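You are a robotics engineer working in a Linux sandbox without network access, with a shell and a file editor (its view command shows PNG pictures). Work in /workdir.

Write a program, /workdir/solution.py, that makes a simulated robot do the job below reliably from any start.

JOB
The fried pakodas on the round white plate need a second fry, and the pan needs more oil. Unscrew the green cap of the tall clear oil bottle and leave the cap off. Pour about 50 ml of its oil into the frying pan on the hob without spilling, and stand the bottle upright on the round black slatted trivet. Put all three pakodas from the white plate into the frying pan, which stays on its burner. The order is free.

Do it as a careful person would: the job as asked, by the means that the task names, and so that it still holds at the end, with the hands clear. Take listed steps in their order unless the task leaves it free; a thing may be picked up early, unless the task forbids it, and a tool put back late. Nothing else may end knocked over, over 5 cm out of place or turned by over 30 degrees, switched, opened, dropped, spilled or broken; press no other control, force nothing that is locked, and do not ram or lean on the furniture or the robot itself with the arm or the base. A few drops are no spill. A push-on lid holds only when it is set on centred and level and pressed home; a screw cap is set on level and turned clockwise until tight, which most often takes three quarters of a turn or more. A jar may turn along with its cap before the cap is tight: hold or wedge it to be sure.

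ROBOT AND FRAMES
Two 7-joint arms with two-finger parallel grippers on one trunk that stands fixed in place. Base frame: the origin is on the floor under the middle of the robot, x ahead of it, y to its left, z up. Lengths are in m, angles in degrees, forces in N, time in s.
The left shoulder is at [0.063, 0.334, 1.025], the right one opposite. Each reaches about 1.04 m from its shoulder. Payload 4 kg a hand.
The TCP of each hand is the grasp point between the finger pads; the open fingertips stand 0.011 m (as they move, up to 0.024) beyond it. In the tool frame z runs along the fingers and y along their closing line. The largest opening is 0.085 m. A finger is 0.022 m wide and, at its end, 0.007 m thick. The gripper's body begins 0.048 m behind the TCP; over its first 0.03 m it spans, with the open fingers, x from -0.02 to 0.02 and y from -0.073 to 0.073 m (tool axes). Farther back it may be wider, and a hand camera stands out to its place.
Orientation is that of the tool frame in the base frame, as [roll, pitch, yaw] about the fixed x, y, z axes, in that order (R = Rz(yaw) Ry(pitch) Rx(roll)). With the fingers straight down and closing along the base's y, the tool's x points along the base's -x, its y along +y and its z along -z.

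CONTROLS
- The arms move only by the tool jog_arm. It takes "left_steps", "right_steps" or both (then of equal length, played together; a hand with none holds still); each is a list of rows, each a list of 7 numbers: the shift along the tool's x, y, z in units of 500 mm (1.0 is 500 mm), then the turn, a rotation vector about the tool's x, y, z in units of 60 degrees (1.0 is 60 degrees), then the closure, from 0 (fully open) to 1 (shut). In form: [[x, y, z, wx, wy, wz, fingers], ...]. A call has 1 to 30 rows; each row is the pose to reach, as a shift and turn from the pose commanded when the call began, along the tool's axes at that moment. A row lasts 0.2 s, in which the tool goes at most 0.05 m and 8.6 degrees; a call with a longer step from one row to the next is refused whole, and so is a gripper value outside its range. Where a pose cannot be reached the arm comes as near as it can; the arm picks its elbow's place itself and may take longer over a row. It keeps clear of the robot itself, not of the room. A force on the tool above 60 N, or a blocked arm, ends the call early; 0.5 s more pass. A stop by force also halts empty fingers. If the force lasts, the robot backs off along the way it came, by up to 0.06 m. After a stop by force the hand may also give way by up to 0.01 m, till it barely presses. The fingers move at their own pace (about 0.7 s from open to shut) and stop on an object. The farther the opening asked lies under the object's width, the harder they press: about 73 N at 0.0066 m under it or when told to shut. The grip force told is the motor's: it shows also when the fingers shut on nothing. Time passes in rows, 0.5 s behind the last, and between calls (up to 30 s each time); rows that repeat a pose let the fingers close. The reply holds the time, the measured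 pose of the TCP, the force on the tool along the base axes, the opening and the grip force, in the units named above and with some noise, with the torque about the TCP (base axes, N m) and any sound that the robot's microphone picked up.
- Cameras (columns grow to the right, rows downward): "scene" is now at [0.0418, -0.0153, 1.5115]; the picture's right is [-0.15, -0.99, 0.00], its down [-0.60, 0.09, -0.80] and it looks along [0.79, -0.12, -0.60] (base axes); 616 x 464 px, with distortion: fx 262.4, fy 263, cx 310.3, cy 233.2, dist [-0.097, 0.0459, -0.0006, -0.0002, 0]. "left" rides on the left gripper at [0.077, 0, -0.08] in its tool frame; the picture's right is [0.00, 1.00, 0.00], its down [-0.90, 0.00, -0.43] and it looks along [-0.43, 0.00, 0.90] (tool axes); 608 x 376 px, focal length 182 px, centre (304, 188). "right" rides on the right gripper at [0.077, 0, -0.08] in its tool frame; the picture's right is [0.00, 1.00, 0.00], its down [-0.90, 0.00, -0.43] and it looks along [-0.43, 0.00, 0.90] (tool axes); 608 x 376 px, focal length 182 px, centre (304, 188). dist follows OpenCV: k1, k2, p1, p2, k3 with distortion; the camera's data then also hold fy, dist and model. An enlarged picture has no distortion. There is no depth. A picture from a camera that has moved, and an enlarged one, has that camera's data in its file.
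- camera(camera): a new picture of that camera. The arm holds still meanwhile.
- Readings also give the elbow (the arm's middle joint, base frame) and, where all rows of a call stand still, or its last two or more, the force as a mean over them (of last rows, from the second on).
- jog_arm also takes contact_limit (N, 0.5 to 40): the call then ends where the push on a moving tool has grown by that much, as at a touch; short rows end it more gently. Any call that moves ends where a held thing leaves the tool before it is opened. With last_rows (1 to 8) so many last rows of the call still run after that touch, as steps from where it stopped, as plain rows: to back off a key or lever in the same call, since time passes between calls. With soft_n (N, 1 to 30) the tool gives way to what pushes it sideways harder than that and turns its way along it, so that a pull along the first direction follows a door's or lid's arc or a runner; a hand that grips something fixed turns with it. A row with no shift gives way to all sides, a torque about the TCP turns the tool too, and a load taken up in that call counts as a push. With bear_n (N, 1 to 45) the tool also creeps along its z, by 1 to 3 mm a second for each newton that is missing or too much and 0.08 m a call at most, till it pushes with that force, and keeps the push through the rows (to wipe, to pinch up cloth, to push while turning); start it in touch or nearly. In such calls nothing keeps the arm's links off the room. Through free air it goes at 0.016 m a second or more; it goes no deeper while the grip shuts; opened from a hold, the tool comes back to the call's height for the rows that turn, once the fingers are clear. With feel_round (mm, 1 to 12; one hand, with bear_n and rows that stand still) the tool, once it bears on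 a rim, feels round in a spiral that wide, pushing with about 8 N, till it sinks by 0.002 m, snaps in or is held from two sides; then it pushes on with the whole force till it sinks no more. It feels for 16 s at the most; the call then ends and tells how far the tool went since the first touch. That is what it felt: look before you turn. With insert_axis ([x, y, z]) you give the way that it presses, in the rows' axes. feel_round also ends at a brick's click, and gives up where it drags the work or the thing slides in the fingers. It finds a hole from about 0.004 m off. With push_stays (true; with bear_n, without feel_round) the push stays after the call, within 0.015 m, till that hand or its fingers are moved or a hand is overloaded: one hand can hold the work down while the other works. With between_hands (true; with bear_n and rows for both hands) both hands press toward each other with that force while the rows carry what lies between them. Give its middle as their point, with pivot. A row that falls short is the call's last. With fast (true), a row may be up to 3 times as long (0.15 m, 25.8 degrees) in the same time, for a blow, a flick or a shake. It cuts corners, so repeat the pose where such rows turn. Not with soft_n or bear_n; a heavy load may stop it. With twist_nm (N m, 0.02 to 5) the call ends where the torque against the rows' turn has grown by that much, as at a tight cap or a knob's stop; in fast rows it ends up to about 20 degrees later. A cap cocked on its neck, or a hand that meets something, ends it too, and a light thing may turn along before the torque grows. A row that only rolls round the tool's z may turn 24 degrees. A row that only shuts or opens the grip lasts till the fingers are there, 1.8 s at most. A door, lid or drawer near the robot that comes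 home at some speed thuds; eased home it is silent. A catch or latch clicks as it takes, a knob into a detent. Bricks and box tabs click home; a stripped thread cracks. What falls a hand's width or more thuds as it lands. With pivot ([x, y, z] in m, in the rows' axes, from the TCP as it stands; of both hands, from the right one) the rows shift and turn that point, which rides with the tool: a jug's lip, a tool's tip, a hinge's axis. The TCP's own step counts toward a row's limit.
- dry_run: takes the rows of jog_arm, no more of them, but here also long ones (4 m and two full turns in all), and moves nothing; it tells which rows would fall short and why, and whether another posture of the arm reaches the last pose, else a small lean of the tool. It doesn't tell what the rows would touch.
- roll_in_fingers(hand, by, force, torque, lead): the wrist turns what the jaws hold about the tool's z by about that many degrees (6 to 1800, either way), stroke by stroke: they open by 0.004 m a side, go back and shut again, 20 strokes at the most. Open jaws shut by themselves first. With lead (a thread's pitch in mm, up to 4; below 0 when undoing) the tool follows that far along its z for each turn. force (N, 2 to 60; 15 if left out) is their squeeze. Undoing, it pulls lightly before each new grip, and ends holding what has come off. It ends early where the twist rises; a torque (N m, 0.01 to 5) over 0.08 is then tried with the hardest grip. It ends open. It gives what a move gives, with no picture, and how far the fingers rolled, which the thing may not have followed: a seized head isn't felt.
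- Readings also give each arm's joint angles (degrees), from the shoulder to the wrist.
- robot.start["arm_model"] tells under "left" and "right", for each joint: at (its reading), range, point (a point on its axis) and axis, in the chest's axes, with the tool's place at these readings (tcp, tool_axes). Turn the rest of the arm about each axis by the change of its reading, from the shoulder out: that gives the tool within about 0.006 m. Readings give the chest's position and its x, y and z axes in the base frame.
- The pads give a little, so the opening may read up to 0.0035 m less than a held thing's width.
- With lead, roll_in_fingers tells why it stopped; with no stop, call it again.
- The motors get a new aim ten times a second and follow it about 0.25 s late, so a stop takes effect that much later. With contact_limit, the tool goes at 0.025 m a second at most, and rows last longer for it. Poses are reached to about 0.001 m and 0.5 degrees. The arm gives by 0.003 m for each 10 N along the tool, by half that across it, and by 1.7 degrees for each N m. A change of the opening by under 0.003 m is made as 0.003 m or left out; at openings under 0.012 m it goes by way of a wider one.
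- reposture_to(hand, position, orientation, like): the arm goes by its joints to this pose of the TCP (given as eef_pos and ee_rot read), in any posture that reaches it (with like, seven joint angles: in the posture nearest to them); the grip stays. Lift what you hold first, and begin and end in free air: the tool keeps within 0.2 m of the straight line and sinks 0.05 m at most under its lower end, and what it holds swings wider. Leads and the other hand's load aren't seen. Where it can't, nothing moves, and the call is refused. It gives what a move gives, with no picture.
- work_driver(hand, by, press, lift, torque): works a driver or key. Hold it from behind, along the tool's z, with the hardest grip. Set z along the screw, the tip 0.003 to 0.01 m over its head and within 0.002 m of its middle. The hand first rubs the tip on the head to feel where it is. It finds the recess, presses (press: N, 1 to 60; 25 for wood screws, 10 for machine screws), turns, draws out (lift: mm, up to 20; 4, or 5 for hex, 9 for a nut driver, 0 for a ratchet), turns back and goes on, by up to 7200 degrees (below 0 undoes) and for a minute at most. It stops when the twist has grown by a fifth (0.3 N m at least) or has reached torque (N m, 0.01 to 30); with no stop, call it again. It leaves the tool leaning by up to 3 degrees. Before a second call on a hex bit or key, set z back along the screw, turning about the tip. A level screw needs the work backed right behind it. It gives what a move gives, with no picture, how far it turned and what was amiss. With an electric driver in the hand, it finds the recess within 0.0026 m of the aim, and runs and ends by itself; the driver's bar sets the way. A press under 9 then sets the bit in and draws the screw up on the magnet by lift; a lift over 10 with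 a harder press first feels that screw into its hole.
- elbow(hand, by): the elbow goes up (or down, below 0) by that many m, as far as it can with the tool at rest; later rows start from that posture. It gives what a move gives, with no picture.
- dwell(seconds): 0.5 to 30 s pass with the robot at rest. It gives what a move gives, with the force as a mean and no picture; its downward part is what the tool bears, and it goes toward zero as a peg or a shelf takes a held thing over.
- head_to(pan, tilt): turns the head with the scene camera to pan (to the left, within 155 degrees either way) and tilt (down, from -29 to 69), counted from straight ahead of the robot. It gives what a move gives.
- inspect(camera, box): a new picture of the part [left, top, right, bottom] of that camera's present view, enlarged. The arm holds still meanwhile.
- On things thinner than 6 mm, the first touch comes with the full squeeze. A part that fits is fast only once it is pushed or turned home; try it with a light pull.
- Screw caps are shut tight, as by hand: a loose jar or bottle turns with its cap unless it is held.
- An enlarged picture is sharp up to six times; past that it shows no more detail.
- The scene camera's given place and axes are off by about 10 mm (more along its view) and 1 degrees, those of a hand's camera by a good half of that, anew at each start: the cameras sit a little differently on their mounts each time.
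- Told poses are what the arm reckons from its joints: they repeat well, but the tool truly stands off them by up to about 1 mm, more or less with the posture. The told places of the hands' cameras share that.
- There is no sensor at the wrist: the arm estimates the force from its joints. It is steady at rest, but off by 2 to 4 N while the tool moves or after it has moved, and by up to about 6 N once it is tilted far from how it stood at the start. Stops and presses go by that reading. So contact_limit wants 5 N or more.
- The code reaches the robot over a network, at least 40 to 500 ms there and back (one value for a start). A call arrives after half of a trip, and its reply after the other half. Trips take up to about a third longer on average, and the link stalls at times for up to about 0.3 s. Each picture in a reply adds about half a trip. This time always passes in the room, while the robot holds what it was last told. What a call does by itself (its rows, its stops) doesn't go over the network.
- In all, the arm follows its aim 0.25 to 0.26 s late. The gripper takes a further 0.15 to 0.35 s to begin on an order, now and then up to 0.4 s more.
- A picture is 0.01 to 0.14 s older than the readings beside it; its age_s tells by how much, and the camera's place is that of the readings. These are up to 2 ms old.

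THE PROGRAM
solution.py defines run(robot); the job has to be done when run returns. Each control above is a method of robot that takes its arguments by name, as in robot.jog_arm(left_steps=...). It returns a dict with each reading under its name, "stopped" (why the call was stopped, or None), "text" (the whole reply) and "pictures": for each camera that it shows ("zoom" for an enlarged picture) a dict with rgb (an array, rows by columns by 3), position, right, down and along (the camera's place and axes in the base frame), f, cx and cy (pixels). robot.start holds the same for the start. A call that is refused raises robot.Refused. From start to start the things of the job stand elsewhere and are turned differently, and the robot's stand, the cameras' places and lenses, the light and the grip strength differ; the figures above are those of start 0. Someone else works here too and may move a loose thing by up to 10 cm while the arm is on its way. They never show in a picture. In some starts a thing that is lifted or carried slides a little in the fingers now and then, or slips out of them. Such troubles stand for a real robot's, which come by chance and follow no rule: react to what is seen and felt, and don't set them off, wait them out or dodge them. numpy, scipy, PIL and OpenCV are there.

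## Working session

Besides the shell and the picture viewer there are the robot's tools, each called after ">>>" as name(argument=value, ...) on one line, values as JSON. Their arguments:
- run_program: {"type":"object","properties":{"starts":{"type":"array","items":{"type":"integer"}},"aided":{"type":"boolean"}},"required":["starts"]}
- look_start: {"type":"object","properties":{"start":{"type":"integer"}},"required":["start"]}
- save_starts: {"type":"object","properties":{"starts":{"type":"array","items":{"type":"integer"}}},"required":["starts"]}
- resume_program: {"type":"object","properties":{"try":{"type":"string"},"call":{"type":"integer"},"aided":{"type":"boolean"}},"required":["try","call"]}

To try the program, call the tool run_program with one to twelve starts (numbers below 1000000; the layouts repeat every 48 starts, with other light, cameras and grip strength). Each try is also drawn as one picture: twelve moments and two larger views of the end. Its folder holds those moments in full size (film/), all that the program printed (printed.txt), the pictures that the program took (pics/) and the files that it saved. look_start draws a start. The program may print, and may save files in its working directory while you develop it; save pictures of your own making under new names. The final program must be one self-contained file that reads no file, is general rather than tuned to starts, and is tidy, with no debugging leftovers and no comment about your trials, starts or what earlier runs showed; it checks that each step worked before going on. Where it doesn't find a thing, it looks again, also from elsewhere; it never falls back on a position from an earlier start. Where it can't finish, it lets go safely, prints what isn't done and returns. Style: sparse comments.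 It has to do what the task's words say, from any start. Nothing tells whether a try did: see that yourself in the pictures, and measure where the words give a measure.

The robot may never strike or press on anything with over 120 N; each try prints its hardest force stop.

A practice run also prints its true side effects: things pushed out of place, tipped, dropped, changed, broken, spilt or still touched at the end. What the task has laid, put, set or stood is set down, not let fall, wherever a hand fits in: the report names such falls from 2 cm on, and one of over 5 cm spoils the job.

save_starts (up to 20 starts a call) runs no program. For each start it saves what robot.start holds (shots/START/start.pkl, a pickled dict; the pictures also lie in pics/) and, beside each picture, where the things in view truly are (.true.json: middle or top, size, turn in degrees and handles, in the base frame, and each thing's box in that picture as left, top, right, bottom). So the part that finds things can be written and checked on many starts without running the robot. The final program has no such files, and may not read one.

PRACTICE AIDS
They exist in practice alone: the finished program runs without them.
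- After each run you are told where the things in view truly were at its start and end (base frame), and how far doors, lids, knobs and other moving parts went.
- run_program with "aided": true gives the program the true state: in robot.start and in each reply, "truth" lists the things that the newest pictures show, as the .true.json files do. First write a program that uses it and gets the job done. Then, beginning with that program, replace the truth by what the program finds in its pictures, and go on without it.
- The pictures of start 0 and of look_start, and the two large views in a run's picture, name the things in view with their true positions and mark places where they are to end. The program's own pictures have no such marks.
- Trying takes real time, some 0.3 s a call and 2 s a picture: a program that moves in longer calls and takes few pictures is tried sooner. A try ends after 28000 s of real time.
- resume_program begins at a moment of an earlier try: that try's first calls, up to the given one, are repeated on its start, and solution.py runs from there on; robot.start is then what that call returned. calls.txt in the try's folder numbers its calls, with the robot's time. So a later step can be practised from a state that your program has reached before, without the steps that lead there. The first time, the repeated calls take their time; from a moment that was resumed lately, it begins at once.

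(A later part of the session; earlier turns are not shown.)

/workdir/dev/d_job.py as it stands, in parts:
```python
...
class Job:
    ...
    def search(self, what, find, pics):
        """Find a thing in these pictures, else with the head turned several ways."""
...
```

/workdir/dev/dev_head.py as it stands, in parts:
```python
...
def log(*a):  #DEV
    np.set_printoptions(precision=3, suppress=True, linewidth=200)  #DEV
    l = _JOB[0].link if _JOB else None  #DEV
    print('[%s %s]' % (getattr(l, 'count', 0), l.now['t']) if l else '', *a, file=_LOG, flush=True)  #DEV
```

>>> run_program(starts=[15,21,18,36,33,24,6,5], aided=true)

```text
start 15: the program ran to its end; ended at 296 s after 189 calls; force stops 0; side effects: pakoda broken; pakoda broken; picture: runs/025_start15/film.png
truly, at the start (base frame, m): sunflower oil bottle middle [0.435, -0.448, 1.006], turned -157.0 degrees; frying pan middle [0.754, -0.126, 0.948], turned -114.0 degrees; trivet top [0.438, -0.259, 0.888], turned -110.0 degrees; pakoda middle [0.435, 0.27, 0.889], turned -90.0 degrees; pakoda middle [0.435, 0.19, 0.888], turned -90.0 degrees; pakoda middle [0.5, 0.23, 0.889], turned -90.0 degrees; lid middle [0.435, -0.448, 1.137], turned -156.0 degrees; trivet middle [0.438, -0.259, 0.879], turned -110.0 degrees; side plate middle [0.46, 0.23, 0.88], turned -90.0 degrees
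truly, at the end (base frame, m): sunflower oil bottle middle [0.435, -0.448, 1.006], turned -157.0 degrees; frying pan middle [0.754, -0.126, 0.948], turned -114.0 degrees; trivet top [0.438, -0.259, 0.888], turned -110.0 degrees; pakoda middle [0.445, 0.268, 0.889], turned -87.0 degrees; pakoda middle [0.439, 0.189, 0.888], turned -87.0 degrees; pakoda middle [0.507, 0.228, 0.889], turned -169.0 degrees; side plate middle [0.46, 0.23, 0.88], turned -90.0 degrees; lid middle [0.435, -0.448, 1.137], turned -156.0 degrees; batter bowl middle [0.73, 0.405, 0.911], turned -90.0 degrees; trivet middle [0.438, -0.259, 0.879], turned -110.0 degrees; tablespoon middle [0.71, 0.55, 0.88], turned -8.0 degrees; top drawer middle [0.552, 0.63, 0.752], slid to 0.0 (shut 0.0, open 0.475)
truly, parts that move: left hob cupboard door turns from 0 (shut) to 108 (open) degrees: 0 at the start, 0 to 0 on the way, 0 at the end; top drawer slides from 0 (shut) to 475 (open) mm: 0 at the start, 0 to 0 on the way, 0 at the end

start 21: the program ran to its end; ended at 274 s after 213 calls; force stops 0; side effects: pakoda broken; pakoda broken; picture: runs/025_start21/film.png
truly, at the start (base frame, m): sunflower oil bottle middle [0.346, -0.367, 1.006], turned 167.0 degrees; frying pan middle [0.754, -0.176, 0.948], turned -114.0 degrees; trivet top [0.452, -0.158, 0.888], turned -174.0 degrees; pakoda middle [0.435, 0.22, 0.889], turned -90.0 degrees; pakoda middle [0.435, 0.14, 0.888], turned -90.0 degrees; pakoda middle [0.5, 0.18, 0.889], turned -90.0 degrees; lid middle [0.346, -0.367, 1.137], turned 167.0 degrees; trivet middle [0.452, -0.158, 0.879], turned -174.0 degrees; side plate middle [0.46, 0.18, 0.88], turned -90.0 degrees
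truly, at the end (base frame, m): sunflower oil bottle middle [0.346, -0.367, 1.006], turned 167.0 degrees; frying pan middle [0.754, -0.176, 0.948], turned -114.0 degrees; trivet top [0.452, -0.158, 0.888], turned -174.0 degrees; pakoda middle [0.447, 0.193, 0.889], turned -100.0 degrees; pakoda middle [0.448, 0.141, 0.888], turned -75.0 degrees; pakoda middle [0.5, 0.183, 0.889], turned -104.0 degrees; side plate middle [0.46, 0.18, 0.88], turned -90.0 degrees; lid middle [0.346, -0.367, 1.137], turned 167.0 degrees; batter bowl middle [0.73, 0.355, 0.911], turned -90.0 degrees; trivet middle [0.452, -0.158, 0.879], turned -174.0 degrees; tablespoon middle [0.71, 0.5, 0.88], turned -8.0 degrees; top drawer middle [0.552, 0.58, 0.752], slid to 0.0 (shut 0.0, open 0.475); large burner crown middle [0.776, -0.087, 0.895], turned -90.0 degrees
truly, parts that move: left hob cupboard door turns from 0 (shut) to 108 (open) degrees: 0 at the start, 0 to 0 on the way, 0 at the end; top drawer slides from 0 (shut) to 475 (open) mm: 0 at the start, 0 to 0 on the way, 0 at the end

start 18: the program ran to its end; ended at 299 s after 239 calls; force stops 0; side effects: pakoda broken; picture: runs/025_start18/film.png
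truly, at the start (base frame, m): sunflower oil bottle middle [0.525, -0.524, 1.006], turned 152.0 degrees; frying pan middle [0.804, -0.176, 0.948], turned -114.0 degrees; trivet top [0.511, -0.071, 0.888], turned 34.0 degrees; pakoda middle [0.485, 0.22, 0.889], turned -90.0 degrees; pakoda middle [0.485, 0.14, 0.888], turned -90.0 degrees; pakoda middle [0.55, 0.18, 0.889], turned -90.0 degrees; lid middle [0.525, -0.524, 1.137], turned 152.0 degrees; side plate middle [0.51, 0.18, 0.88], turned -90.0 degrees; trivet middle [0.511, -0.071, 0.879], turned 34.0 degrees
truly, at the end (base frame, m): sunflower oil bottle middle [0.525, -0.524, 1.006], turned 152.0 degrees; frying pan middle [0.804, -0.176, 0.948], turned -114.0 degrees; trivet top [0.511, -0.071, 0.888], turned 34.0 degrees; pakoda middle [0.497, 0.203, 0.889], turned -108.0 degrees; pakoda middle [0.494, 0.143, 0.888], turned -83.0 degrees; pakoda middle [0.549, 0.182, 0.889], turned -163.0 degrees; side plate middle [0.51, 0.18, 0.88], turned -90.0 degrees; trivet middle [0.511, -0.071, 0.879], turned 34.0 degrees; batter bowl middle [0.78, 0.355, 0.911], turned -90.0 degrees; lid middle [0.525, -0.524, 1.137], turned 152.0 degrees; tablespoon middle [0.76, 0.5, 0.88], turned -8.0 degrees; top drawer middle [0.602, 0.58, 0.752], slid to 0.0 (shut 0.0, open 0.475); large burner crown middle [0.826, -0.087, 0.895], turned -90.0 degrees
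truly, parts that move: left hob cupboard door turns from 0 (shut) to 108 (open) degrees: 0 at the start, 0 to 0 on the way, 0 at the end; top drawer slides from 0 (shut) to 475 (open) mm: 0 at the start, 0 to 0 on the way, 0 at the end

start 36: the program ran to its end; ended at 296 s after 198 calls; force stops 0; side effects: pakoda broken; picture: runs/025_start36/film.png
truly, at the start (base frame, m): sunflower oil bottle middle [0.564, -0.453, 1.006], turned -72.0 degrees; frying pan middle [0.854, -0.176, 0.948], turned -114.0 degrees; trivet top [0.581, -0.123, 0.888], turned -113.0 degrees; pakoda middle [0.535, 0.22, 0.889], turned -90.0 degrees; pakoda middle [0.535, 0.14, 0.888], turned -90.0 degrees; pakoda middle [0.6, 0.18, 0.889], turned -90.0 degrees; lid middle [0.564, -0.453, 1.137], turned -72.0 degrees; side plate middle [0.56, 0.18, 0.88], turned -90.0 degrees
truly, at the end (base frame, m): sunflower oil bottle middle [0.564, -0.453, 1.006], turned -72.0 degrees; frying pan middle [0.854, -0.176, 0.948], turned -114.0 degrees; trivet top [0.581, -0.123, 0.888], turned -113.0 degrees; pakoda middle [0.548, 0.204, 0.889], turned -92.0 degrees; pakoda middle [0.541, 0.142, 0.888], turned -90.0 degrees; pakoda middle [0.603, 0.176, 0.889], turned -169.0 degrees; side plate middle [0.56, 0.18, 0.88], turned -90.0 degrees; batter bowl middle [0.83, 0.355, 0.911], turned -90.0 degrees; trivet middle [0.581, -0.123, 0.879], turned -113.0 degrees; lid middle [0.564, -0.453, 1.137], turned -72.0 degrees; tablespoon middle [0.81, 0.5, 0.88], turned -8.0 degrees; top drawer middle [0.652, 0.58, 0.752], slid to 0.0 (shut 0.0, open 0.475); large burner crown middle [0.876, -0.087, 0.895], turned -90.0 degrees
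truly, parts that move: left hob cupboard door turns from 0 (shut) to 108 (open) degrees: 0 at the start, 0 to 0 on the way, 0 at the end; top drawer slides from 0 (shut) to 475 (open) mm: 0 at the start, 0 to 0 on the way, 0 at the end

start 33: the program ran to its end; ended at 286 s after 207 calls; force stops 0; side effects: pakoda broken; pakoda broken; picture: runs/025_start33/film.png
truly, at the start (base frame, m): sunflower oil bottle middle [0.355, -0.407, 1.006], turned 57.0 degrees; frying pan middle [0.754, -0.076, 0.948], turned -114.0 degrees; trivet top [0.476, -0.221, 0.888], turned 21.0 degrees; pakoda middle [0.435, 0.32, 0.889], turned -90.0 degrees; pakoda middle [0.435, 0.24, 0.888], turned -90.0 degrees; pakoda middle [0.5, 0.28, 0.889], turned -90.0 degrees; lid middle [0.355, -0.407, 1.137], turned 57.0 degrees; trivet middle [0.476, -0.221, 0.879], turned 21.0 degrees; side plate middle [0.46, 0.28, 0.88], turned -90.0 degrees
truly, at the end (base frame, m): sunflower oil bottle middle [0.355, -0.407, 1.006], turned 57.0 degrees; frying pan middle [0.754, -0.076, 0.948], turned -114.0 degrees; trivet top [0.476, -0.221, 0.888], turned 21.0 degrees; pakoda middle [0.44, 0.297, 0.889], turned -93.0 degrees; pakoda middle [0.45, 0.248, 0.887], turned -79.0 degrees; pakoda middle [0.482, 0.301, 0.889], turned -124.0 degrees; side plate middle [0.46, 0.28, 0.88], turned -90.0 degrees; lid middle [0.355, -0.407, 1.137], turned 57.0 degrees; batter bowl middle [0.73, 0.455, 0.911], turned -90.0 degrees; trivet middle [0.476, -0.221, 0.879], turned 21.0 degrees; tablespoon middle [0.71, 0.6, 0.88], turned -8.0 degrees; top drawer middle [0.552, 0.68, 0.752], slid to 0.0 (shut 0.0, open 0.475); large burner crown middle [0.776, 0.013, 0.895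], turned -90.0 degrees
truly, parts that move: left hob cupboard door turns from 0 (shut) to 108 (open) degrees: 0 at the start, 0 to 0 on the way, 0 at the end; top drawer slides from 0 (shut) to 475 (open) mm: 0 at the start, 0 to 0 on the way, 0 at the end

start 24: the program ran to its end; ended at 302 s after 266 calls; force stops 0; side effects: pakoda broken; pakoda broken; picture: runs/025_start24/film.png
truly, at the start (base frame, m): sunflower oil bottle middle [0.456, -0.384, 1.006], turned 51.0 degrees; frying pan middle [0.854, -0.126, 0.948], turned -114.0 degrees; trivet top [0.6, -0.029, 0.888], turned 37.0 degrees; pakoda middle [0.535, 0.27, 0.889], turned -90.0 degrees; pakoda middle [0.535, 0.19, 0.888], turned -90.0 degrees; pakoda middle [0.6, 0.23, 0.889], turned -90.0 degrees; lid middle [0.456, -0.384, 1.137], turned 51.0 degrees; side plate middle [0.56, 0.23, 0.88], turned -90.0 degrees
truly, at the end (base frame, m): sunflower oil bottle middle [0.456, -0.384, 1.006], turned 51.0 degrees; frying pan middle [0.854, -0.126, 0.948], turned -114.0 degrees; trivet top [0.6, -0.029, 0.888], turned 37.0 degrees; pakoda middle [0.555, 0.224, 0.889], turned -114.0 degrees; pakoda middle [0.541, 0.192, 0.888], turned -83.0 degrees; pakoda middle [0.6, 0.23, 0.889], turned -99.0 degrees; side plate middle [0.56, 0.23, 0.88], turned -90.0 degrees; trivet middle [0.6, -0.029, 0.879], turned 37.0 degrees; lid middle [0.456, -0.384, 1.137], turned 51.0 degrees; batter bowl middle [0.83, 0.405, 0.911], turned -90.0 degrees; large burner crown middle [0.876, -0.037, 0.895], turned -90.0 degrees; tablespoon middle [0.81, 0.55, 0.88], turned -8.0 degrees
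truly, parts that move: left hob cupboard door turns from 0 (shut) to 108 (open) degrees: 0 at the start, 0 to 0 on the way, 0 at the end; top drawer slides from 0 (shut) to 475 (open) mm: 0 at the start, 0 to 0 on the way, 0 at the end

start 6: the program ran to its end; ended at 303 s after 189 calls; force stops 0; side effects: pakoda broken; picture: runs/025_start6/film.png
truly, at the start (base frame, m): sunflower oil bottle middle [0.647, -0.511, 1.006], turned -68.0 degrees; frying pan middle [0.854, -0.176, 0.948], turned -114.0 degrees; trivet top [0.595, -0.267, 0.888], turned -177.0 degrees; pakoda middle [0.535, 0.22, 0.889], turned -90.0 degrees; pakoda middle [0.535, 0.14, 0.888], turned -90.0 degrees; pakoda middle [0.6, 0.18, 0.889], turned -90.0 degrees; lid middle [0.647, -0.511, 1.137], turned -68.0 degrees; side plate middle [0.56, 0.18, 0.88], turned -90.0 degrees
truly, at the end (base frame, m): sunflower oil bottle middle [0.647, -0.511, 1.006], turned -68.0 degrees; frying pan middle [0.854, -0.176, 0.948], turned -114.0 degrees; trivet top [0.595, -0.267, 0.888], turned -177.0 degrees; pakoda middle [0.542, 0.212, 0.888], turned -109.0 degrees; pakoda middle [0.545, 0.149, 0.888], turned -87.0 degrees; pakoda middle [0.599, 0.182, 0.889], turned -124.0 degrees; side plate middle [0.56, 0.18, 0.88], turned -90.0 degrees; batter bowl middle [0.83, 0.355, 0.911], turned -90.0 degrees; lid middle [0.647, -0.511, 1.137], turned -68.0 degrees; tablespoon middle [0.81, 0.5, 0.88], turned -8.0 degrees; top drawer middle [0.652, 0.58, 0.752], slid to 0.0 (shut 0.0, open 0.475)
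truly, parts that move: left hob cupboard door turns from 0 (shut) to 108 (open) degrees: 0 at the start, 0 to 0 on the way, 0 at the end; top drawer slides from 0 (shut) to 475 (open) mm: 0 at the start, 0 to 0 on the way, 0 at the end

start 5: the program ran to its end; ended at 255 s after 197 calls; force stops 0; side effects: pakoda broken; pakoda broken; picture: runs/025_start5/film.png
truly, at the start (base frame, m): sunflower oil bottle middle [0.549, -0.44, 1.006], turned 31.0 degrees; frying pan middle [0.804, -0.176, 0.948], turned -114.0 degrees; trivet top [0.514, -0.198, 0.888], turned 71.0 degrees; pakoda middle [0.485, 0.22, 0.889], turned -90.0 degrees; pakoda middle [0.485, 0.14, 0.888], turned -90.0 degrees; pakoda middle [0.55, 0.18, 0.889], turned -90.0 degrees; lid middle [0.549, -0.44, 1.137], turned 31.0 degrees; side plate middle [0.51, 0.18, 0.88], turned -90.0 degrees
truly, at the end (base frame, m): sunflower oil bottle middle [0.549, -0.44, 1.006], turned 31.0 degrees; frying pan middle [0.804, -0.176, 0.948], turned -114.0 degrees; trivet top [0.514, -0.198, 0.888], turned 71.0 degrees; pakoda middle [0.489, 0.217, 0.889], turned -96.0 degrees; pakoda middle [0.491, 0.144, 0.888], turned -91.0 degrees; pakoda middle [0.55, 0.179, 0.889], turned -180.0 degrees; side plate middle [0.51, 0.18, 0.88], turned -90.0 degrees; batter bowl middle [0.78, 0.355, 0.911], turned -90.0 degrees; lid middle [0.549, -0.44, 1.137], turned 31.0 degrees; trivet middle [0.514, -0.198, 0.879], turned 71.0 degrees; top drawer middle [0.602, 0.58, 0.752], slid to 0.0 (shut 0.0, open 0.475); tablespoon middle [0.76, 0.5, 0.88], turned -8.0 degrees
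truly, parts that move: left hob cupboard door turns from 0 (shut) to 108 (open) degrees: 0 at the start, 0 to 0 on the way, 0 at the end; top drawer slides from 0 (shut) to 475 (open) mm: 0 at the start, 0 to 0 on the way, 0 at the end
```

```bash
cd /workdir/runs; python3 - <<'EOF'
import re
for s in (15,21,18,36,33,24,6,5):
    print('==',s)
    line=''
    for l in open(f'025_start{s}/log.txt'):
        if 'NEW' in l:
            if line: print(line)
            line=l.split('] ')[1].strip()+':'; kind=l.split()[4]
        elif 'WEDGE' in l:
            p=[re.findall(r'z(\S+) f(\S+) w(\S+) s(\S+)',x) for x in l.split('|')[1:]]
            p=[x[0] for x in p]
            if kind=='open': line+=' ['+p[0][2]+' z'+p[1][0].split('.')[0]+' '+' '.join(f'{a[2]}/{float(a[3]):.0f}' for a in p[1:3])+']'
            else: line+='\n    '+' '.join(f'{a[2]}/{a[3]}' for a in p[0:])
    print(line)
EOF
```

```text
== 15
NEW 0 open 0.0263: [26.8 z3 27.6/3 26.4/0] [26.4 z3 26.4/0 26.4/0]
NEW 1 open 0.0268: [26.4 z4 28.4/7 28.0/7] [26.4 z4 28.4/7 28.4/7] [26.4 z3 28.4/7 28.4/7] [26.4 z3 28.4/6 28.4/7] [26.4 z3 28.4/6 28.4/6] [26.4 z3 28.4/6 28.4/6] [26.4 z3 28.4/6 28.4/6] [26.4 z3 28.4/7 28.4/6] [26.4 z2 28.4/6 28.4/7] [26.4 z4 28.4/6 28.4/6] [26.4 z3 28.4/7 28.4/6] [26.4 z4 28.4/7 28.4/6]
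NEW 2 close 0.0263:
    26.4/0.0 26.4/0.1 26.4/0.0 26.8/0.5 27.2/2.7 25.2/33.5 26.0/3.2 26.0/3.3 26.0/3.6 26.0/3.3
    26.4/0.1 26.4/0.0 26.4/0.1 26.4/0.0 26.8/0.5 27.2/2.5 29.6/0.1 25.6/6.1 25.6/6.6 25.6/6.6
    26.8/0.1 26.8/0.1 26.8/0.0 26.8/0.0 26.8/0.3 27.2/0.6 22.8/30.0 26.4/0.5 26.4/0.4 26.4/0.2
    26.4/0.0 26.4/0.1 26.4/0.1 26.4/0.0 26.4/0.0 26.4/0.2 26.4/1.2 26.4/0.3 26.4/0.1 26.4/0.1
== 21
NEW 0 open 0.0263: [26.5 z2 27.2/4 27.5/4] [26.9 z3 27.2/4 27.2/4] [26.5 z2 26.9/4 27.2/4] [26.5 z1 26.9/2 26.9/3] [26.5 z2 25.8/0 25.8/1] [25.8 z2 25.8/0 25.8/1] [25.8 z3 25.8/0 25.8/0] [25.8 z3 25.8/0 25.8/0] [25.8 z3 25.8/0 25.8/0]
NEW 1 open 0.0268: [27.2 z3 27.5/7 27.5/7] [26.9 z2 27.2/0 27.2/0] [27.2 z2 27.2/0 27.2/0]
NEW 2 close 0.0263:
    26.5/0.1 26.5/0.0 26.5/0.1 26.5/1.6 27.2/3.6 27.9/6.9 27.2/3.7 27.2/4.2 27.2/4.1 27.2/4.1
    26.9/0.1 26.9/0.0 26.9/0.0 26.9/0.5 27.2/2.5 27.5/10.8 26.9/6.9 26.9/6.1 26.9/6.2 26.9/6.4
    26.5/0.1 26.5/0.1 26.5/0.0 26.9/2.1 27.2/3.4 27.9/6.7 27.2/3.8 27.2/3.8 27.2/3.4 27.2/3.9
    26.9/0.1 26.9/0.0 26.9/0.1 26.9/0.5 27.5/2.2 25.8/30.8 26.5/1.1 26.5/1.5 26.5/1.3 26.5/1.7
    25.8/0.1 25.8/0.0 25.8/0.0 25.8/0.0 26.5/1.6 26.9/3.0 26.5/1.2 26.5/0.9 26.5/1.0 26.5/1.1
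    26.5/0.1 25.8/0.0 25.8/0.2 25.8/0.1 26.5/0.9 26.9/2.7 26.5/1.4 26.5/0.9 26.5/0.4 26.5/1.1
    26.5/0.1 26.5/0.0 26.5/0.0 26.5/0.0 26.5/0.6 27.2/3.7 26.5/0.8 26.5/0.7 26.5/0.0 26.5/0.5
== 18
NEW 0 open 0.0263: [26.4 z3 27.2/4 27.2/4] [26.0 z2 27.2/5 27.2/5] [26.8 z3 27.2/5 27.2/5] [26.4 z2 27.6/3 27.2/4] [26.0 z2 27.2/5 27.2/4] [26.4 z2 26.4/0 26.8/0] [26.8 z3 26.8/0 26.8/0]
NEW 1 open 0.0268: [26.8 z4 28.3/6 28.3/6] [26.4 z3 28.3/6 28.3/6] [26.4 z3 28.3/6 28.3/6] [26.4 z3 28.3/6 28.3/7] [26.4 z4 28.3/7 28.3/7] [26.4 z3 28.3/6 28.3/7] [26.4 z3 28.3/7 28.3/6] [26.4 z3 28.3/7 28.3/7] [26.4 z3 28.3/7 28.3/7] [26.4 z3 28.3/6 28.3/6] [26.4 z3 28.3/7 28.3/7]
NEW 2 close 0.0263:
    26.4/0.1 26.4/0.1 26.4/0.1 26.8/0.6 27.2/2.5 27.9/6.2 27.6/3.6 27.6/3.5 27.6/3.5 27.6/3.3
    26.0/0.1 26.0/0.0 26.0/0.0 26.4/1.6 26.8/3.9 27.6/6.0 27.2/5.1 27.2/4.6 27.6/7.1 26.8/3.3
    26.4/0.1 26.4/0.1 26.4/0.0 26.8/0.9 27.2/2.6 27.6/4.8 30.8/0.0 27.6/3.5 27.6/3.8 27.6/3.5
    26.0/0.1 26.0/0.1 26.0/1.0 26.4/1.7 26.8/4.0 27.6/6.8 27.2/5.2 27.2/5.4 27.2/5.3 27.2/5.5
    26.8/0.0 26.4/0.1 26.4/0.1 26.8/1.0 27.2/2.7 35.9/0.0 27.2/5.1 27.2/4.3 27.2/4.5 27.2/4.5
== 36
NEW 0 open 0.0263: [26.0 z2 27.2/5 27.2/4] [26.8 z2 26.0/33 26.4/0] [26.4 z3 26.4/0 26.4/0]
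NEW 1 open 0.0268: [26.4 z3 28.3/7 28.3/6] [26.4 z3 28.3/6 28.3/6] [26.8 z3 28.3/7 28.3/7] [26.8 z2 28.3/6 28.3/6] [26.8 z2 28.3/6 28.3/6] [26.8 z2 28.3/6 28.3/6] [26.8 z3 28.3/6 28.3/6] [26.8 z2 28.3/6 28.3/6] [26.4 z3 28.3/6 28.3/7] [26.8 z3 28.3/6 28.3/6] [26.8 z3 28.3/6 28.3/7] [26.8 z3 28.3/6 28.3/6]
NEW 2 close 0.0263:
    26.8/0.1 26.4/0.1 26.8/0.1 26.8/0.3 27.2/1.2 27.6/8.7 26.4/0.8 26.4/1.0 26.4/0.3 26.4/0.5
    26.4/0.0 26.4/0.1 26.4/0.2 26.4/0.0 26.4/0.8 26.8/2.1 26.8/2.3 26.4/0.1 26.4/0.9 26.4/0.1
    26.4/0.0 26.4/0.1 26.4/0.1 26.4/0.0 26.4/0.6 27.2/2.2 26.4/0.4 26.4/0.2 26.4/0.8 26.4/0.7
    26.4/0.0 26.4/0.1 26.4/0.1 26.4/0.1 26.8/0.5 27.2/2.0 27.6/3.8 26.4/0.5 26.4/0.3 26.4/0.3
== 33
NEW 0 open 0.0263: [26.7 z3 26.7/4 26.7/4] [26.5 z2 27.3/3 27.3/3] [26.7 z3 26.7/4 26.7/4] [26.5 z3 26.7/4 26.7/4] [26.5 z2 27.3/2 27.3/2] [26.7 z3 27.3/2 27.3/3] [26.7 z2 26.7/2 26.7/2] [26.7 z2 26.5/0 26.5/1] [26.5 z3 26.5/0 26.5/0] [26.5 z3 26.5/0 26.5/1]
NEW 1 open 0.0268: [27.3 z4 28.4/6 28.4/5] [26.7 z2 28.4/6 28.4/6] [26.5 z3 28.4/7 28.1/7] [26.5 z3 28.1/7 28.1/7] [27.3 z10 35.9/0 27.3/0] [27.3 z3 27.3/0 27.3/0]
NEW 2 close 0.0263:
    26.5/0.1 26.5/0.1 26.5/0.0 26.5/1.4 26.7/3.0 27.5/7.0 27.5/3.2 27.3/3.8 27.3/3.7 27.3/3.5
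    26.7/0.1 26.7/0.0 26.7/0.1 26.7/0.8 27.3/2.3 27.5/8.7 26.5/0.7 26.5/0.9 26.5/0.5 26.5/0.5
    26.5/0.0 26.5/0.1 26.5/0.1 26.5/0.0 26.5/0.6 26.7/2.5 26.5/1.0 26.5/0.9 26.5/0.1 26.5/0.4
    26.5/0.1 26.5/0.1 26.5/0.1 26.5/0.0 26.5/0.9 26.7/2.6 26.7/0.9 26.5/0.3 26.5/0.1 26.5/0.6
== 24
NEW 0 open 0.0263: [25.9 z3 27.3/5 27.3/5] [26.9 z2 27.6/4 27.6/3] [25.9 z2 27.3/5 27.3/5] [26.9 z2 26.2/0 25.9/0] [25.9 z2 26.2/0 26.2/0]
NEW 1 open 0.0268: [27.3 z12 26.2/0 26.2/0] [26.2 z3 26.2/0 26.2/0]
NEW 2 close 0.0263:
    26.2/0.0 26.2/0.0 26.2/0.1 26.2/1.0 27.3/3.6 28.0/5.9 27.6/3.8 27.6/3.3 27.6/3.2 27.6/3.6
    25.9/0.0 25.9/0.1 25.9/0.0 26.2/1.8 26.9/4.8 27.6/5.8 27.3/4.7 27.3/4.8 27.3/4.9 27.3/4.9
    26.9/0.0 26.9/0.0 26.9/0.1 26.9/0.4 27.3/2.8 27.6/9.1 28.0/11.1 26.9/5.5 26.9/5.4 26.9/5.9
    26.2/0.1 26.2/0.1 26.2/0.1 26.9/1.6 27.3/3.3 27.6/5.4 27.3/1.7 27.3/3.7 27.3/3.8 27.3/3.5
    25.9/0.1 25.9/0.1 25.9/0.1 26.2/1.5 26.9/4.0 27.6/6.6 27.3/4.6 27.3/4.6 27.3/4.5 27.3/4.5
    26.2/0.1 26.2/0.1 26.2/0.0 26.9/1.3 27.3/2.6 27.6/8.2 26.2/0.0 26.9/0.9 26.9/0.9 26.9/0.6
    26.2/0.1 26.2/0.0 26.2/0.1 26.2/0.0 26.9/1.0 27.3/2.6 26.9/0.7 26.9/0.6 26.9/0.4 26.9/0.8
    26.2/0.1 26.2/0.1 26.2/0.1 26.2/0.1 26.9/1.4 27.3/2.6 26.2/2.7 26.2/2.2 26.2/2.2 26.2/3.1
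    25.9/0.1 25.9/0.1 25.9/0.0 25.9/0.5 26.2/2.1 26.9/2.4 26.2/1.7 26.2/1.5 26.2/1.9 26.2/1.3
    26.2/0.1 26.2/0.1 26.2/0.0 26.2/0.1 26.2/0.7 26.9/2.9 26.9/0.8 26.2/1.3 26.9/1.2 26.9/1.0
    26.2/0.1 26.2/0.1 26.2/0.0 26.2/0.1 26.2/0.7 27.3/3.2 26.9/0.8 26.9/1.3 26.9/0.6 26.2/0.6
    26.2/0.0 26.2/0.1 26.2/0.0 26.2/0.0 26.9/0.6 27.3/2.7 26.9/1.1 26.9/0.9 26.9/0.7 26.9/0.4
    26.2/0.2 26.2/0.0 26.2/0.0 26.9/0.0 26.9/0.9 27.3/1.8 25.9/5.8 25.9/5.4 25.9/6.0 25.9/5.8
    26.2/0.0 26.2/0.0 26.2/0.1 26.2/0.0 26.9/1.6 26.9/2.8 26.9/1.6 26.2/1.9 26.9/1.4 26.9/0.9
== 6
NEW 0 open 0.0263: [26.5 z2 27.3/4 27.6/4] [26.0 z3 27.3/5 27.3/5] [26.8 z3 27.6/4 27.6/3] [26.0 z3 27.3/5 27.6/5] [26.8 z2 27.6/3 27.6/4] [26.0 z2 27.3/5 27.3/4] [26.8 z2 27.6/3 27.6/3] [26.0 z3 27.3/5 27.6/4] [26.8 z2 27.6/3 27.6/3]
NEW 1 open 0.0268: [27.3 z3 28.3/4 28.3/5] [26.8 z3 28.3/6 28.3/5] [26.8 z4 28.3/6 28.3/6] [26.8 z2 28.3/6 28.3/6] [26.8 z3 28.3/6 28.3/6]
NEW 2 close 0.0263:
    26.5/0.0 26.5/0.0 26.5/0.1 26.8/0.7 27.3/2.3 28.1/4.9 27.6/2.4 27.3/4.6 27.3/3.9 27.3/4.2
    26.8/0.0 26.8/0.1 26.8/0.1 27.3/1.2 27.6/2.4 28.1/4.8 27.6/2.8 27.6/2.9 27.6/2.8 27.6/3.5
    26.0/0.1 26.0/0.1 26.0/0.0 26.5/1.7 26.8/3.1 27.6/5.9 27.3/4.7 27.3/4.3 27.3/3.9 27.3/4.0
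    26.8/0.1 26.8/0.1 26.8/0.0 26.8/0.9 27.3/2.2 28.1/5.9 27.6/3.6 27.6/2.6 33.5/1.8 26.8/0.3
== 5
NEW 0 open 0.0263: [26.4 z2 27.1/3 27.1/4] [26.0 z2 27.1/5 27.1/5] [26.8 z2 26.8/2 26.8/2] [26.4 z3 26.4/0 26.4/0] [26.4 z3 26.4/0 26.4/0]
NEW 1 open 0.0268: [27.1 z4 28.3/7 28.3/7] [26.4 z3 28.3/6 28.3/6] [26.4 z3 28.3/7 28.3/6] [26.4 z3 28.3/6 28.3/7] [26.4 z4 28.3/6 28.3/7] [26.4 z3 28.3/6 28.3/6] [26.4 z3 28.3/6 28.3/6] [26.4 z3 28.3/6 28.3/7] [26.4 z2 28.3/6 28.3/6] [26.4 z3 28.3/7 28.3/6] [26.4 z3 28.3/6 28.3/7] [26.4 z3 28.3/7 28.3/6] [26.4 z3 28.3/7 28.3/7]
NEW 2 close 0.0263:
    26.4/0.0 26.4/0.2 26.4/0.0 26.8/1.2 27.1/2.7 27.6/9.5 28.1/11.1 31.2/3.7 26.4/0.3 26.8/0.6
    26.4/0.0 26.4/0.0 26.4/0.1 26.4/0.1 26.4/0.0 26.4/0.7 26.4/0.3 26.4/0.1 26.4/0.2 26.4/0.1
```

```bash
cd /workdir/dev; cat > /tmp/an1.py <<'EOF'
import re,glob
import numpy as np
rows=[]
for B in ('020','021','022','023'):
    for f in sorted(glob.glob(f'/workdir/runs/{B}_start*/log.txt')):
        s=f.split('start')[1].split('/')[0]
        seqs=[]; seq=None
        for l in open(f):
            if ' NEW ' in l: seq=[]; seqs.append((l.split()[-1],seq))
            m=re.search(r'CYC (\w+) (\S+) (\S+) (\[.*?\]) (\[.*?\]) (\d+) (\[.*?\]) (\[.*?\]) dz (\S+)',l)
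            if m and seq is not None: seq.append((m[1],float(m[2]),eval(m[4]),eval(m[5])))
        for w,q in seqs:
            if not q: continue
            # print intact part: until contact width has dropped
            est=lambda c: c[3][0]+c[3][1]/5.0
            out=[]; ref=None
            for i,c in enumerate(q):
                kick=c[2][2]>25 or c[3][1]>25 or c[2][1]>c[1]+5 or c[3][0]>c[1]+5
                e=est(c)
                broke=ref is not None and e<ref-1.6
                out.append(f"{c[3][0]-c[1]:.1f}/{c[3][1]:.0f}"+('K' if kick else '')+('B' if broke else ''))
                if kick or broke:
                    out[-1]+=f'<{c[0]} {c[1]} {c[2][:3]}>'
                    break
                ref=e if ref is None else 0.7*ref+0.3*e
            print(B,s,f'ref{ref and round(ref,1)} n{len(out)}',' '.join(out[-7:]))
EOF
python3 /tmp/an1.py | cut -c1-200
```

```text
021 1 ref29.2 n4 0.8/4 2.2/7 0.9/4 0.1/0B<B 27.5 [1.9, 27.6, 0.1]>
021 1 ref28.4 n6 2.5/6 1.1/4 2.3/7 1.0/1 2.2/6 8.0/1K<A 26.3 [1.1, 26.8, 14.7]>
021 1 ref28.2 n26 2.5/7 1.1/4 1.9/8 0.2/1 1.1/1 0.8/0 0.4/10K<A 26.4 [1.8, 35.6, 1.5]>
021 10 ref27.0 n6 1.0/6 0.1/0 1.1/4 1.0/5 0.2/1 -0.3/0B<C 25.1 [2.1, 24.8, 0.0]>
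021 10 ref29.5 n4 1.8/7 2.1/8 1.4/5 0.5/0B<B 27.3 [2.0, 27.8, 0.4]>
021 10 ref27.3 n9 -0.5/0 1.2/0 0.5/0 0.2/0 0.2/0 0.8/0 0.2/0B<A 25.3 [1.3, 25.5, 0.1]>
021 15 ref25.2 n1 0.3/0
021 15 ref28.5 n4 1.6/8 0.9/8 0.9/2 0.4/0B<C 26.0 [2.4, 26.4, 0.6]>
021 15 refNone n1 0.1/0K<A 25.9 [1.4, 24.0, 44.4]>
021 18 ref28.3 n3 0.4/2 1.3/6 0.1/0B<B 26.3 [2.4, 26.4, 0.1]>
021 18 ref28.2 n6 2.1/6 0.6/2 -0.2/8 -0.6/8 0.4/2 0.5/0B<C 25.9 [1.9, 26.4, 0.1]>
021 18 ref33.6 n3 3.6/20 3.1/12 0.0/0B<C 26.4 [1.6, 26.4, 0.2]>
021 18 ref29.6 n5 0.9/11 2.3/8 1.7/8 1.4/4 0.6/0B<B 27.3 [2.1, 27.9, 0.1]>
021 21 ref28.1 n4 1.0/4 0.6/1 0.3/2 0.1/0B<B 25.1 [2.1, 25.2, 0.0]>
021 21 ref29.8 n12 2.5/15 1.0/9 2.4/12 1.6/10 1.9/10 1.8/8 -0.2/0B<B 24.7 [2.0, 24.5, 0.1]>
021 21 ref28.3 n6 0.1/1 1.5/14 0.6/1 -0.1/10 1.1/5 0.5/0B<A 26.0 [2.1, 26.5, 0.1]>
021 24 ref29.2 n2 1.3/4 0.4/0B<C 26.5 [2.8, 26.9, 0.4]>
021 24 ref28.0 n2 0.6/2 -0.1/0B<B 26.0 [2.2, 25.9, 0.0]>
021 24 ref27.8 n2 0.4/1 0.5/0B<B 25.0 [2.3, 25.5, 0.5]>
021 3 ref30.0 n6 2.3/11 1.3/7 1.4/4 2.1/8 3.2/13 0.4/0KB<B 26.0 [2.1, 36.0, 0.8]>
021 3 ref28.1 n20 1.0/1 1.6/9 0.9/4 0.2/1 0.6/1 2.1/9 0.0/0B<C 25.2 [2.1, 25.2, 0.0]>
021 3 ref28.3 n5 1.5/4 -0.5/8 1.9/8 0.9/4 -0.3/0B<A 26.3 [1.3, 26.4, 23.2]>
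021 33 ref33.1 n5 3.8/24 4.3/22 3.2/19 3.3/19 1.9/8B<A 27.3 [1.3, 29.2, 9.4]>
021 33 ref27.8 n5 0.1/2 1.5/7 1.8/12 0.4/1 0.7/0B<C 25.0 [1.7, 25.7, 0.0]>
021 33 refNone n1 0.8/1K<A 24.9 [1.4, 22.7, 50.5]>
021 36 ref27.4 n7 -0.2/6 0.3/2 0.6/0 -0.2/0 0.1/0 0.4/0 0.5/1B<C 24.8 [1.8, 25.3, 0.7]>
021 36 refNone n1 0.0/0K<B 27.2 [2.1, 36.5, 0.1]>
021 36 ref28.2 n4 1.3/3 2.0/7 0.6/2 0.3/0B<C 26.1 [2.2, 26.4, 0.1]>
021 36 ref27.4 n4 0.0/0 0.5/0 0.6/0 0.4/0B<C 25.2 [1.8, 25.6, 0.1]>
021 43 ref30.1 n5 2.0/9 2.8/11 2.8/12 3.2/12 0.1/2KB<A 26.3 [1.2, 27.3, 28.0]>
021 43 ref28.8 n1 3.9/0
021 43 ref28.3 n47 1.3/5 0.1/1 0.6/1 1.5/5 1.7/15 0.2/2 0.4/1
021 5 ref29.6 n4 1.4/5 1.1/10 1.3/5 -0.1/0B<B 27.2 [2.1, 27.1, 0.1]>
021 5 ref28.3 n6 0.9/4 1.9/8 0.7/5 1.8/9 1.9/7 6.8/1K<A 25.1 [2.3, 27.1, 8.5]>
021 5 ref27.5 n18 0.6/2 0.2/0 0.6/2 0.4/0 0.7/1 1.5/6 0.0/0B<A 25.2 [2.0, 25.6, 0.1]>
021 6 ref25.4 n2 -1.9/0 0.0/1
021 6 ref27.4 n10 0.2/0 0.4/0 0.2/0 0.4/0 0.1/0 0.5/0 -0.5/0B<C 26.0 [1.9, 25.5, 0.1]>
021 6 ref28.2 n7 2.4/6 2.0/6 0.7/0 0.6/2 1.1/3 0.6/8 -0.1/0B<A 26.1 [2.4, 26.0, 0.0]>
022 1 ref29.5 n29 1.7/6 2.1/6 1.9/6 1.3/6 1.2/6 1.4/6 -0.3/0B<T 27.1 [2.0, 26.8, 1.0]>
022 10 ref30.3 n11 0.6/9 0.3/16 -0.2/11 0.1/18 -0.1/11 1.2/6 0.5/0B<high 27.3 [2.1, 27.8, 0.1]>
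022 10 ref29.2 n5 1.5/11 0.9/4 -0.1/15 -0.5/14 0.4/0B<soft 25.9 [2.4, 26.3, 0.1]>
022 10 ref28.2 n2 1.0/4 0.1/0B<B 25.4 [2.6, 25.5, 0.1]>
022 15 ref29.9 n2 2.3/10 0.7/0B<lim 26.5 [2.3, 27.2, 0.0]>
022 15 ref26.0 n4 0.1/0 0.9/0 -0.2/15 1.0/3B<ramp 22.6 [5.0, 23.6, 3.2]>
022 15 ref27.7 n8 0.0/4 1.1/5 1.3/11 1.5/9 0.8/2 0.4/16 0.6/0B<lim 25.0 [2.5, 25.6, 0.7]>
022 21 ref29.8 n7 1.9/12 1.1/9 1.8/9 1.6/9 1.5/8 1.4/13 -1.1/0B<B 26.6 [3.0, 25.5, 0.1]>
022 21 ref25.8 n2 0.3/0 -0.3/0B<B 24.4 [1.9, 24.1, 0.0]>
022 21 ref28.6 n3 1.0/8 1.6/8 -0.2/0B<B 26.0 [2.1, 25.8, 0.3]>
022 3 ref30.0 n6 2.2/7 2.0/8 0.6/17 0.0/11 1.5/7 -0.3/0B<soft 27.1 [2.4, 26.8, 0.1]>
022 3 ref29.6 n2 -0.5/16 1.1/4B<B 26.1 [1.8, 27.2, 3.3]>
022 43 ref39.5 n2 3.3/17 1.1/3B<B 34.9 [1.7, 36.0, 3.0]>
022 5 ref26.8 n2 0.6/0 0.2/1B<high 23.8 [1.8, 24.0, 1.0]>
022 5 ref26.4 n2 0.3/0 0.2/2B<soft 23.8 [1.8, 24.0, 2.0]>
022 6 ref29.6 n2 2.2/6 0.5/0B<ramp 26.8 [5.1, 27.3, 0.1]>
023 1 ref30.1 n2 3.0/10 1.2/0B<K1 25.3 [2.2, 26.5, 0.1]>
023 1 ref28.3 n3 1.9/4 1.9/5 1.7/0B<K1 24.8 [2.3, 26.5, 0.4]>
023 1 ref28.3 n22 2.3/6 2.2/6 2.3/6 2.5/5 1.9/6 1.9/6 2.1/6
023 10 ref30.4 n10 2.6/15 2.5/9 3.3/12 2.6/16 2.8/16 2.3/10 1.1/7B<K2 25.5 [2.4, 27.4, 3.4]>
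023 10 ref25.5 n1 -0.1/0
023 10 ref24.8 n1 -0.3/0
023 15 ref28.6 n5 3.6/0 4.3/1 3.8/0 3.5/0 3.1/0
023 15 ref28.9 n5 3.9/1 3.3/0 3.9/1 3.8/0 3.8/0
023 15 ref28.8 n5 3.4/1 3.9/0 3.9/0 3.4/0 3.9/0
023 18 ref29.1 n10 2.1/8 1.7/7 2.2/7 1.7/13 2.3/10 2.0/8 1.5/0B<K1 24.9 [2.3, 26.4, 0.1]>
023 18 ref27.2 n2 2.1/0 0.2/0B<K1 25.1 [1.7, 25.3, 0.1]>
023 18 ref28.0 n9 1.2/7 1.8/7 1.3/6 2.0/6 1.4/6 2.0/1 -0.6/0B<K1 24.9 [1.8, 24.3, 0.0]>
023 21 ref29.0 n5 4.5/0 4.3/0 3.6/0 3.7/0 3.2/0
023 21 ref29.0 n5 3.9/1 4.0/0 3.4/0 3.8/0 3.7/0
023 21 ref28.9 n5 3.5/0 3.7/0 4.0/0 3.9/0 4.0/0
023 24 ref30.1 n10 3.1/13 2.6/9 2.3/13 2.6/8 2.2/14 2.9/10 2.5/0B<K8 24.8 [2.3, 27.3, 0.0]>
023 24 ref27.8 n15 2.4/7 1.9/7 3.2/0 2.7/0 2.4/0 2.7/0 2.4/0
023 24 ref28.8 n9 2.0/7 2.1/7 2.0/14 2.2/6 1.8/6 2.0/10 2.7/1K<K8 25.3 [2.5, 25.9, 28.5]>
023 3 ref28.8 n13 3.9/2 3.5/12 3.3/0 2.9/0 3.2/0 3.4/0 3.8/0
023 3 ref29.1 n5 3.8/0 4.1/0 4.1/0 3.8/0 3.7/0
023 3 ref28.9 n5 3.6/0 3.9/0 4.1/0 3.9/0 3.6/0
023 33 ref29.0 n16 1.8/8 1.9/8 1.9/7 1.9/8 2.0/8 1.8/8 0.7/0KB<K2 25.0 [2.5, 34.8, 0.1]>
023 33 ref28.4 n6 1.2/11 1.6/13 1.9/6 1.9/7 1.1/8 -0.2/0B<K2 25.0 [2.2, 24.8, 0.2]>
023 33 ref28.2 n5 1.6/7 1.5/7 1.4/7 1.3/8 0.3/0B<K2 24.8 [2.4, 25.1, 0.4]>
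023 36 ref29.4 n2 3.4/2 12.9/2K<K3 25.5 [2.5, 30.0, 0.3]>
023 36 ref29.1 n5 3.3/1 4.3/0 4.2/0 3.9/0 4.2/0
023 36 ref29.3 n5 3.9/0 4.0/0 4.4/0 4.2/0 3.9/0
023 43 ref29.7 n2 2.7/9 2.1/0B<K1 25.2 [2.4, 27.3, 0.6]>
023 43 ref28.2 n20 1.9/6 2.0/6 1.8/9 1.9/7 2.2/7 1.4/4 0.0/0B<K1 24.9 [1.9, 24.9, 0.0]>
023 43 ref28.5 n12 1.9/8 1.8/7 2.5/7 2.1/6 2.1/7 2.4/6 1.9/6
023 5 ref29.4 n2 3.9/1 3.1/0K<K5 25.0 [2.6, 24.8, 33.5]>
023 5 ref29.3 n5 4.3/0 3.9/0 3.9/0 4.4/0 4.2/1
023 5 ref29.0 n5 3.9/0 4.0/0 3.8/0 3.9/0 3.2/0
023 6 ref30.1 n8 2.9/12 3.2/12 3.1/13 2.6/8 3.0/11 2.7/9 2.0/0B<K8 25.3 [2.1, 27.3, 0.1]>
023 6 ref28.6 n20 2.2/6 1.4/4 3.0/0 3.0/0 3.2/0 3.6/0 3.4/0
```

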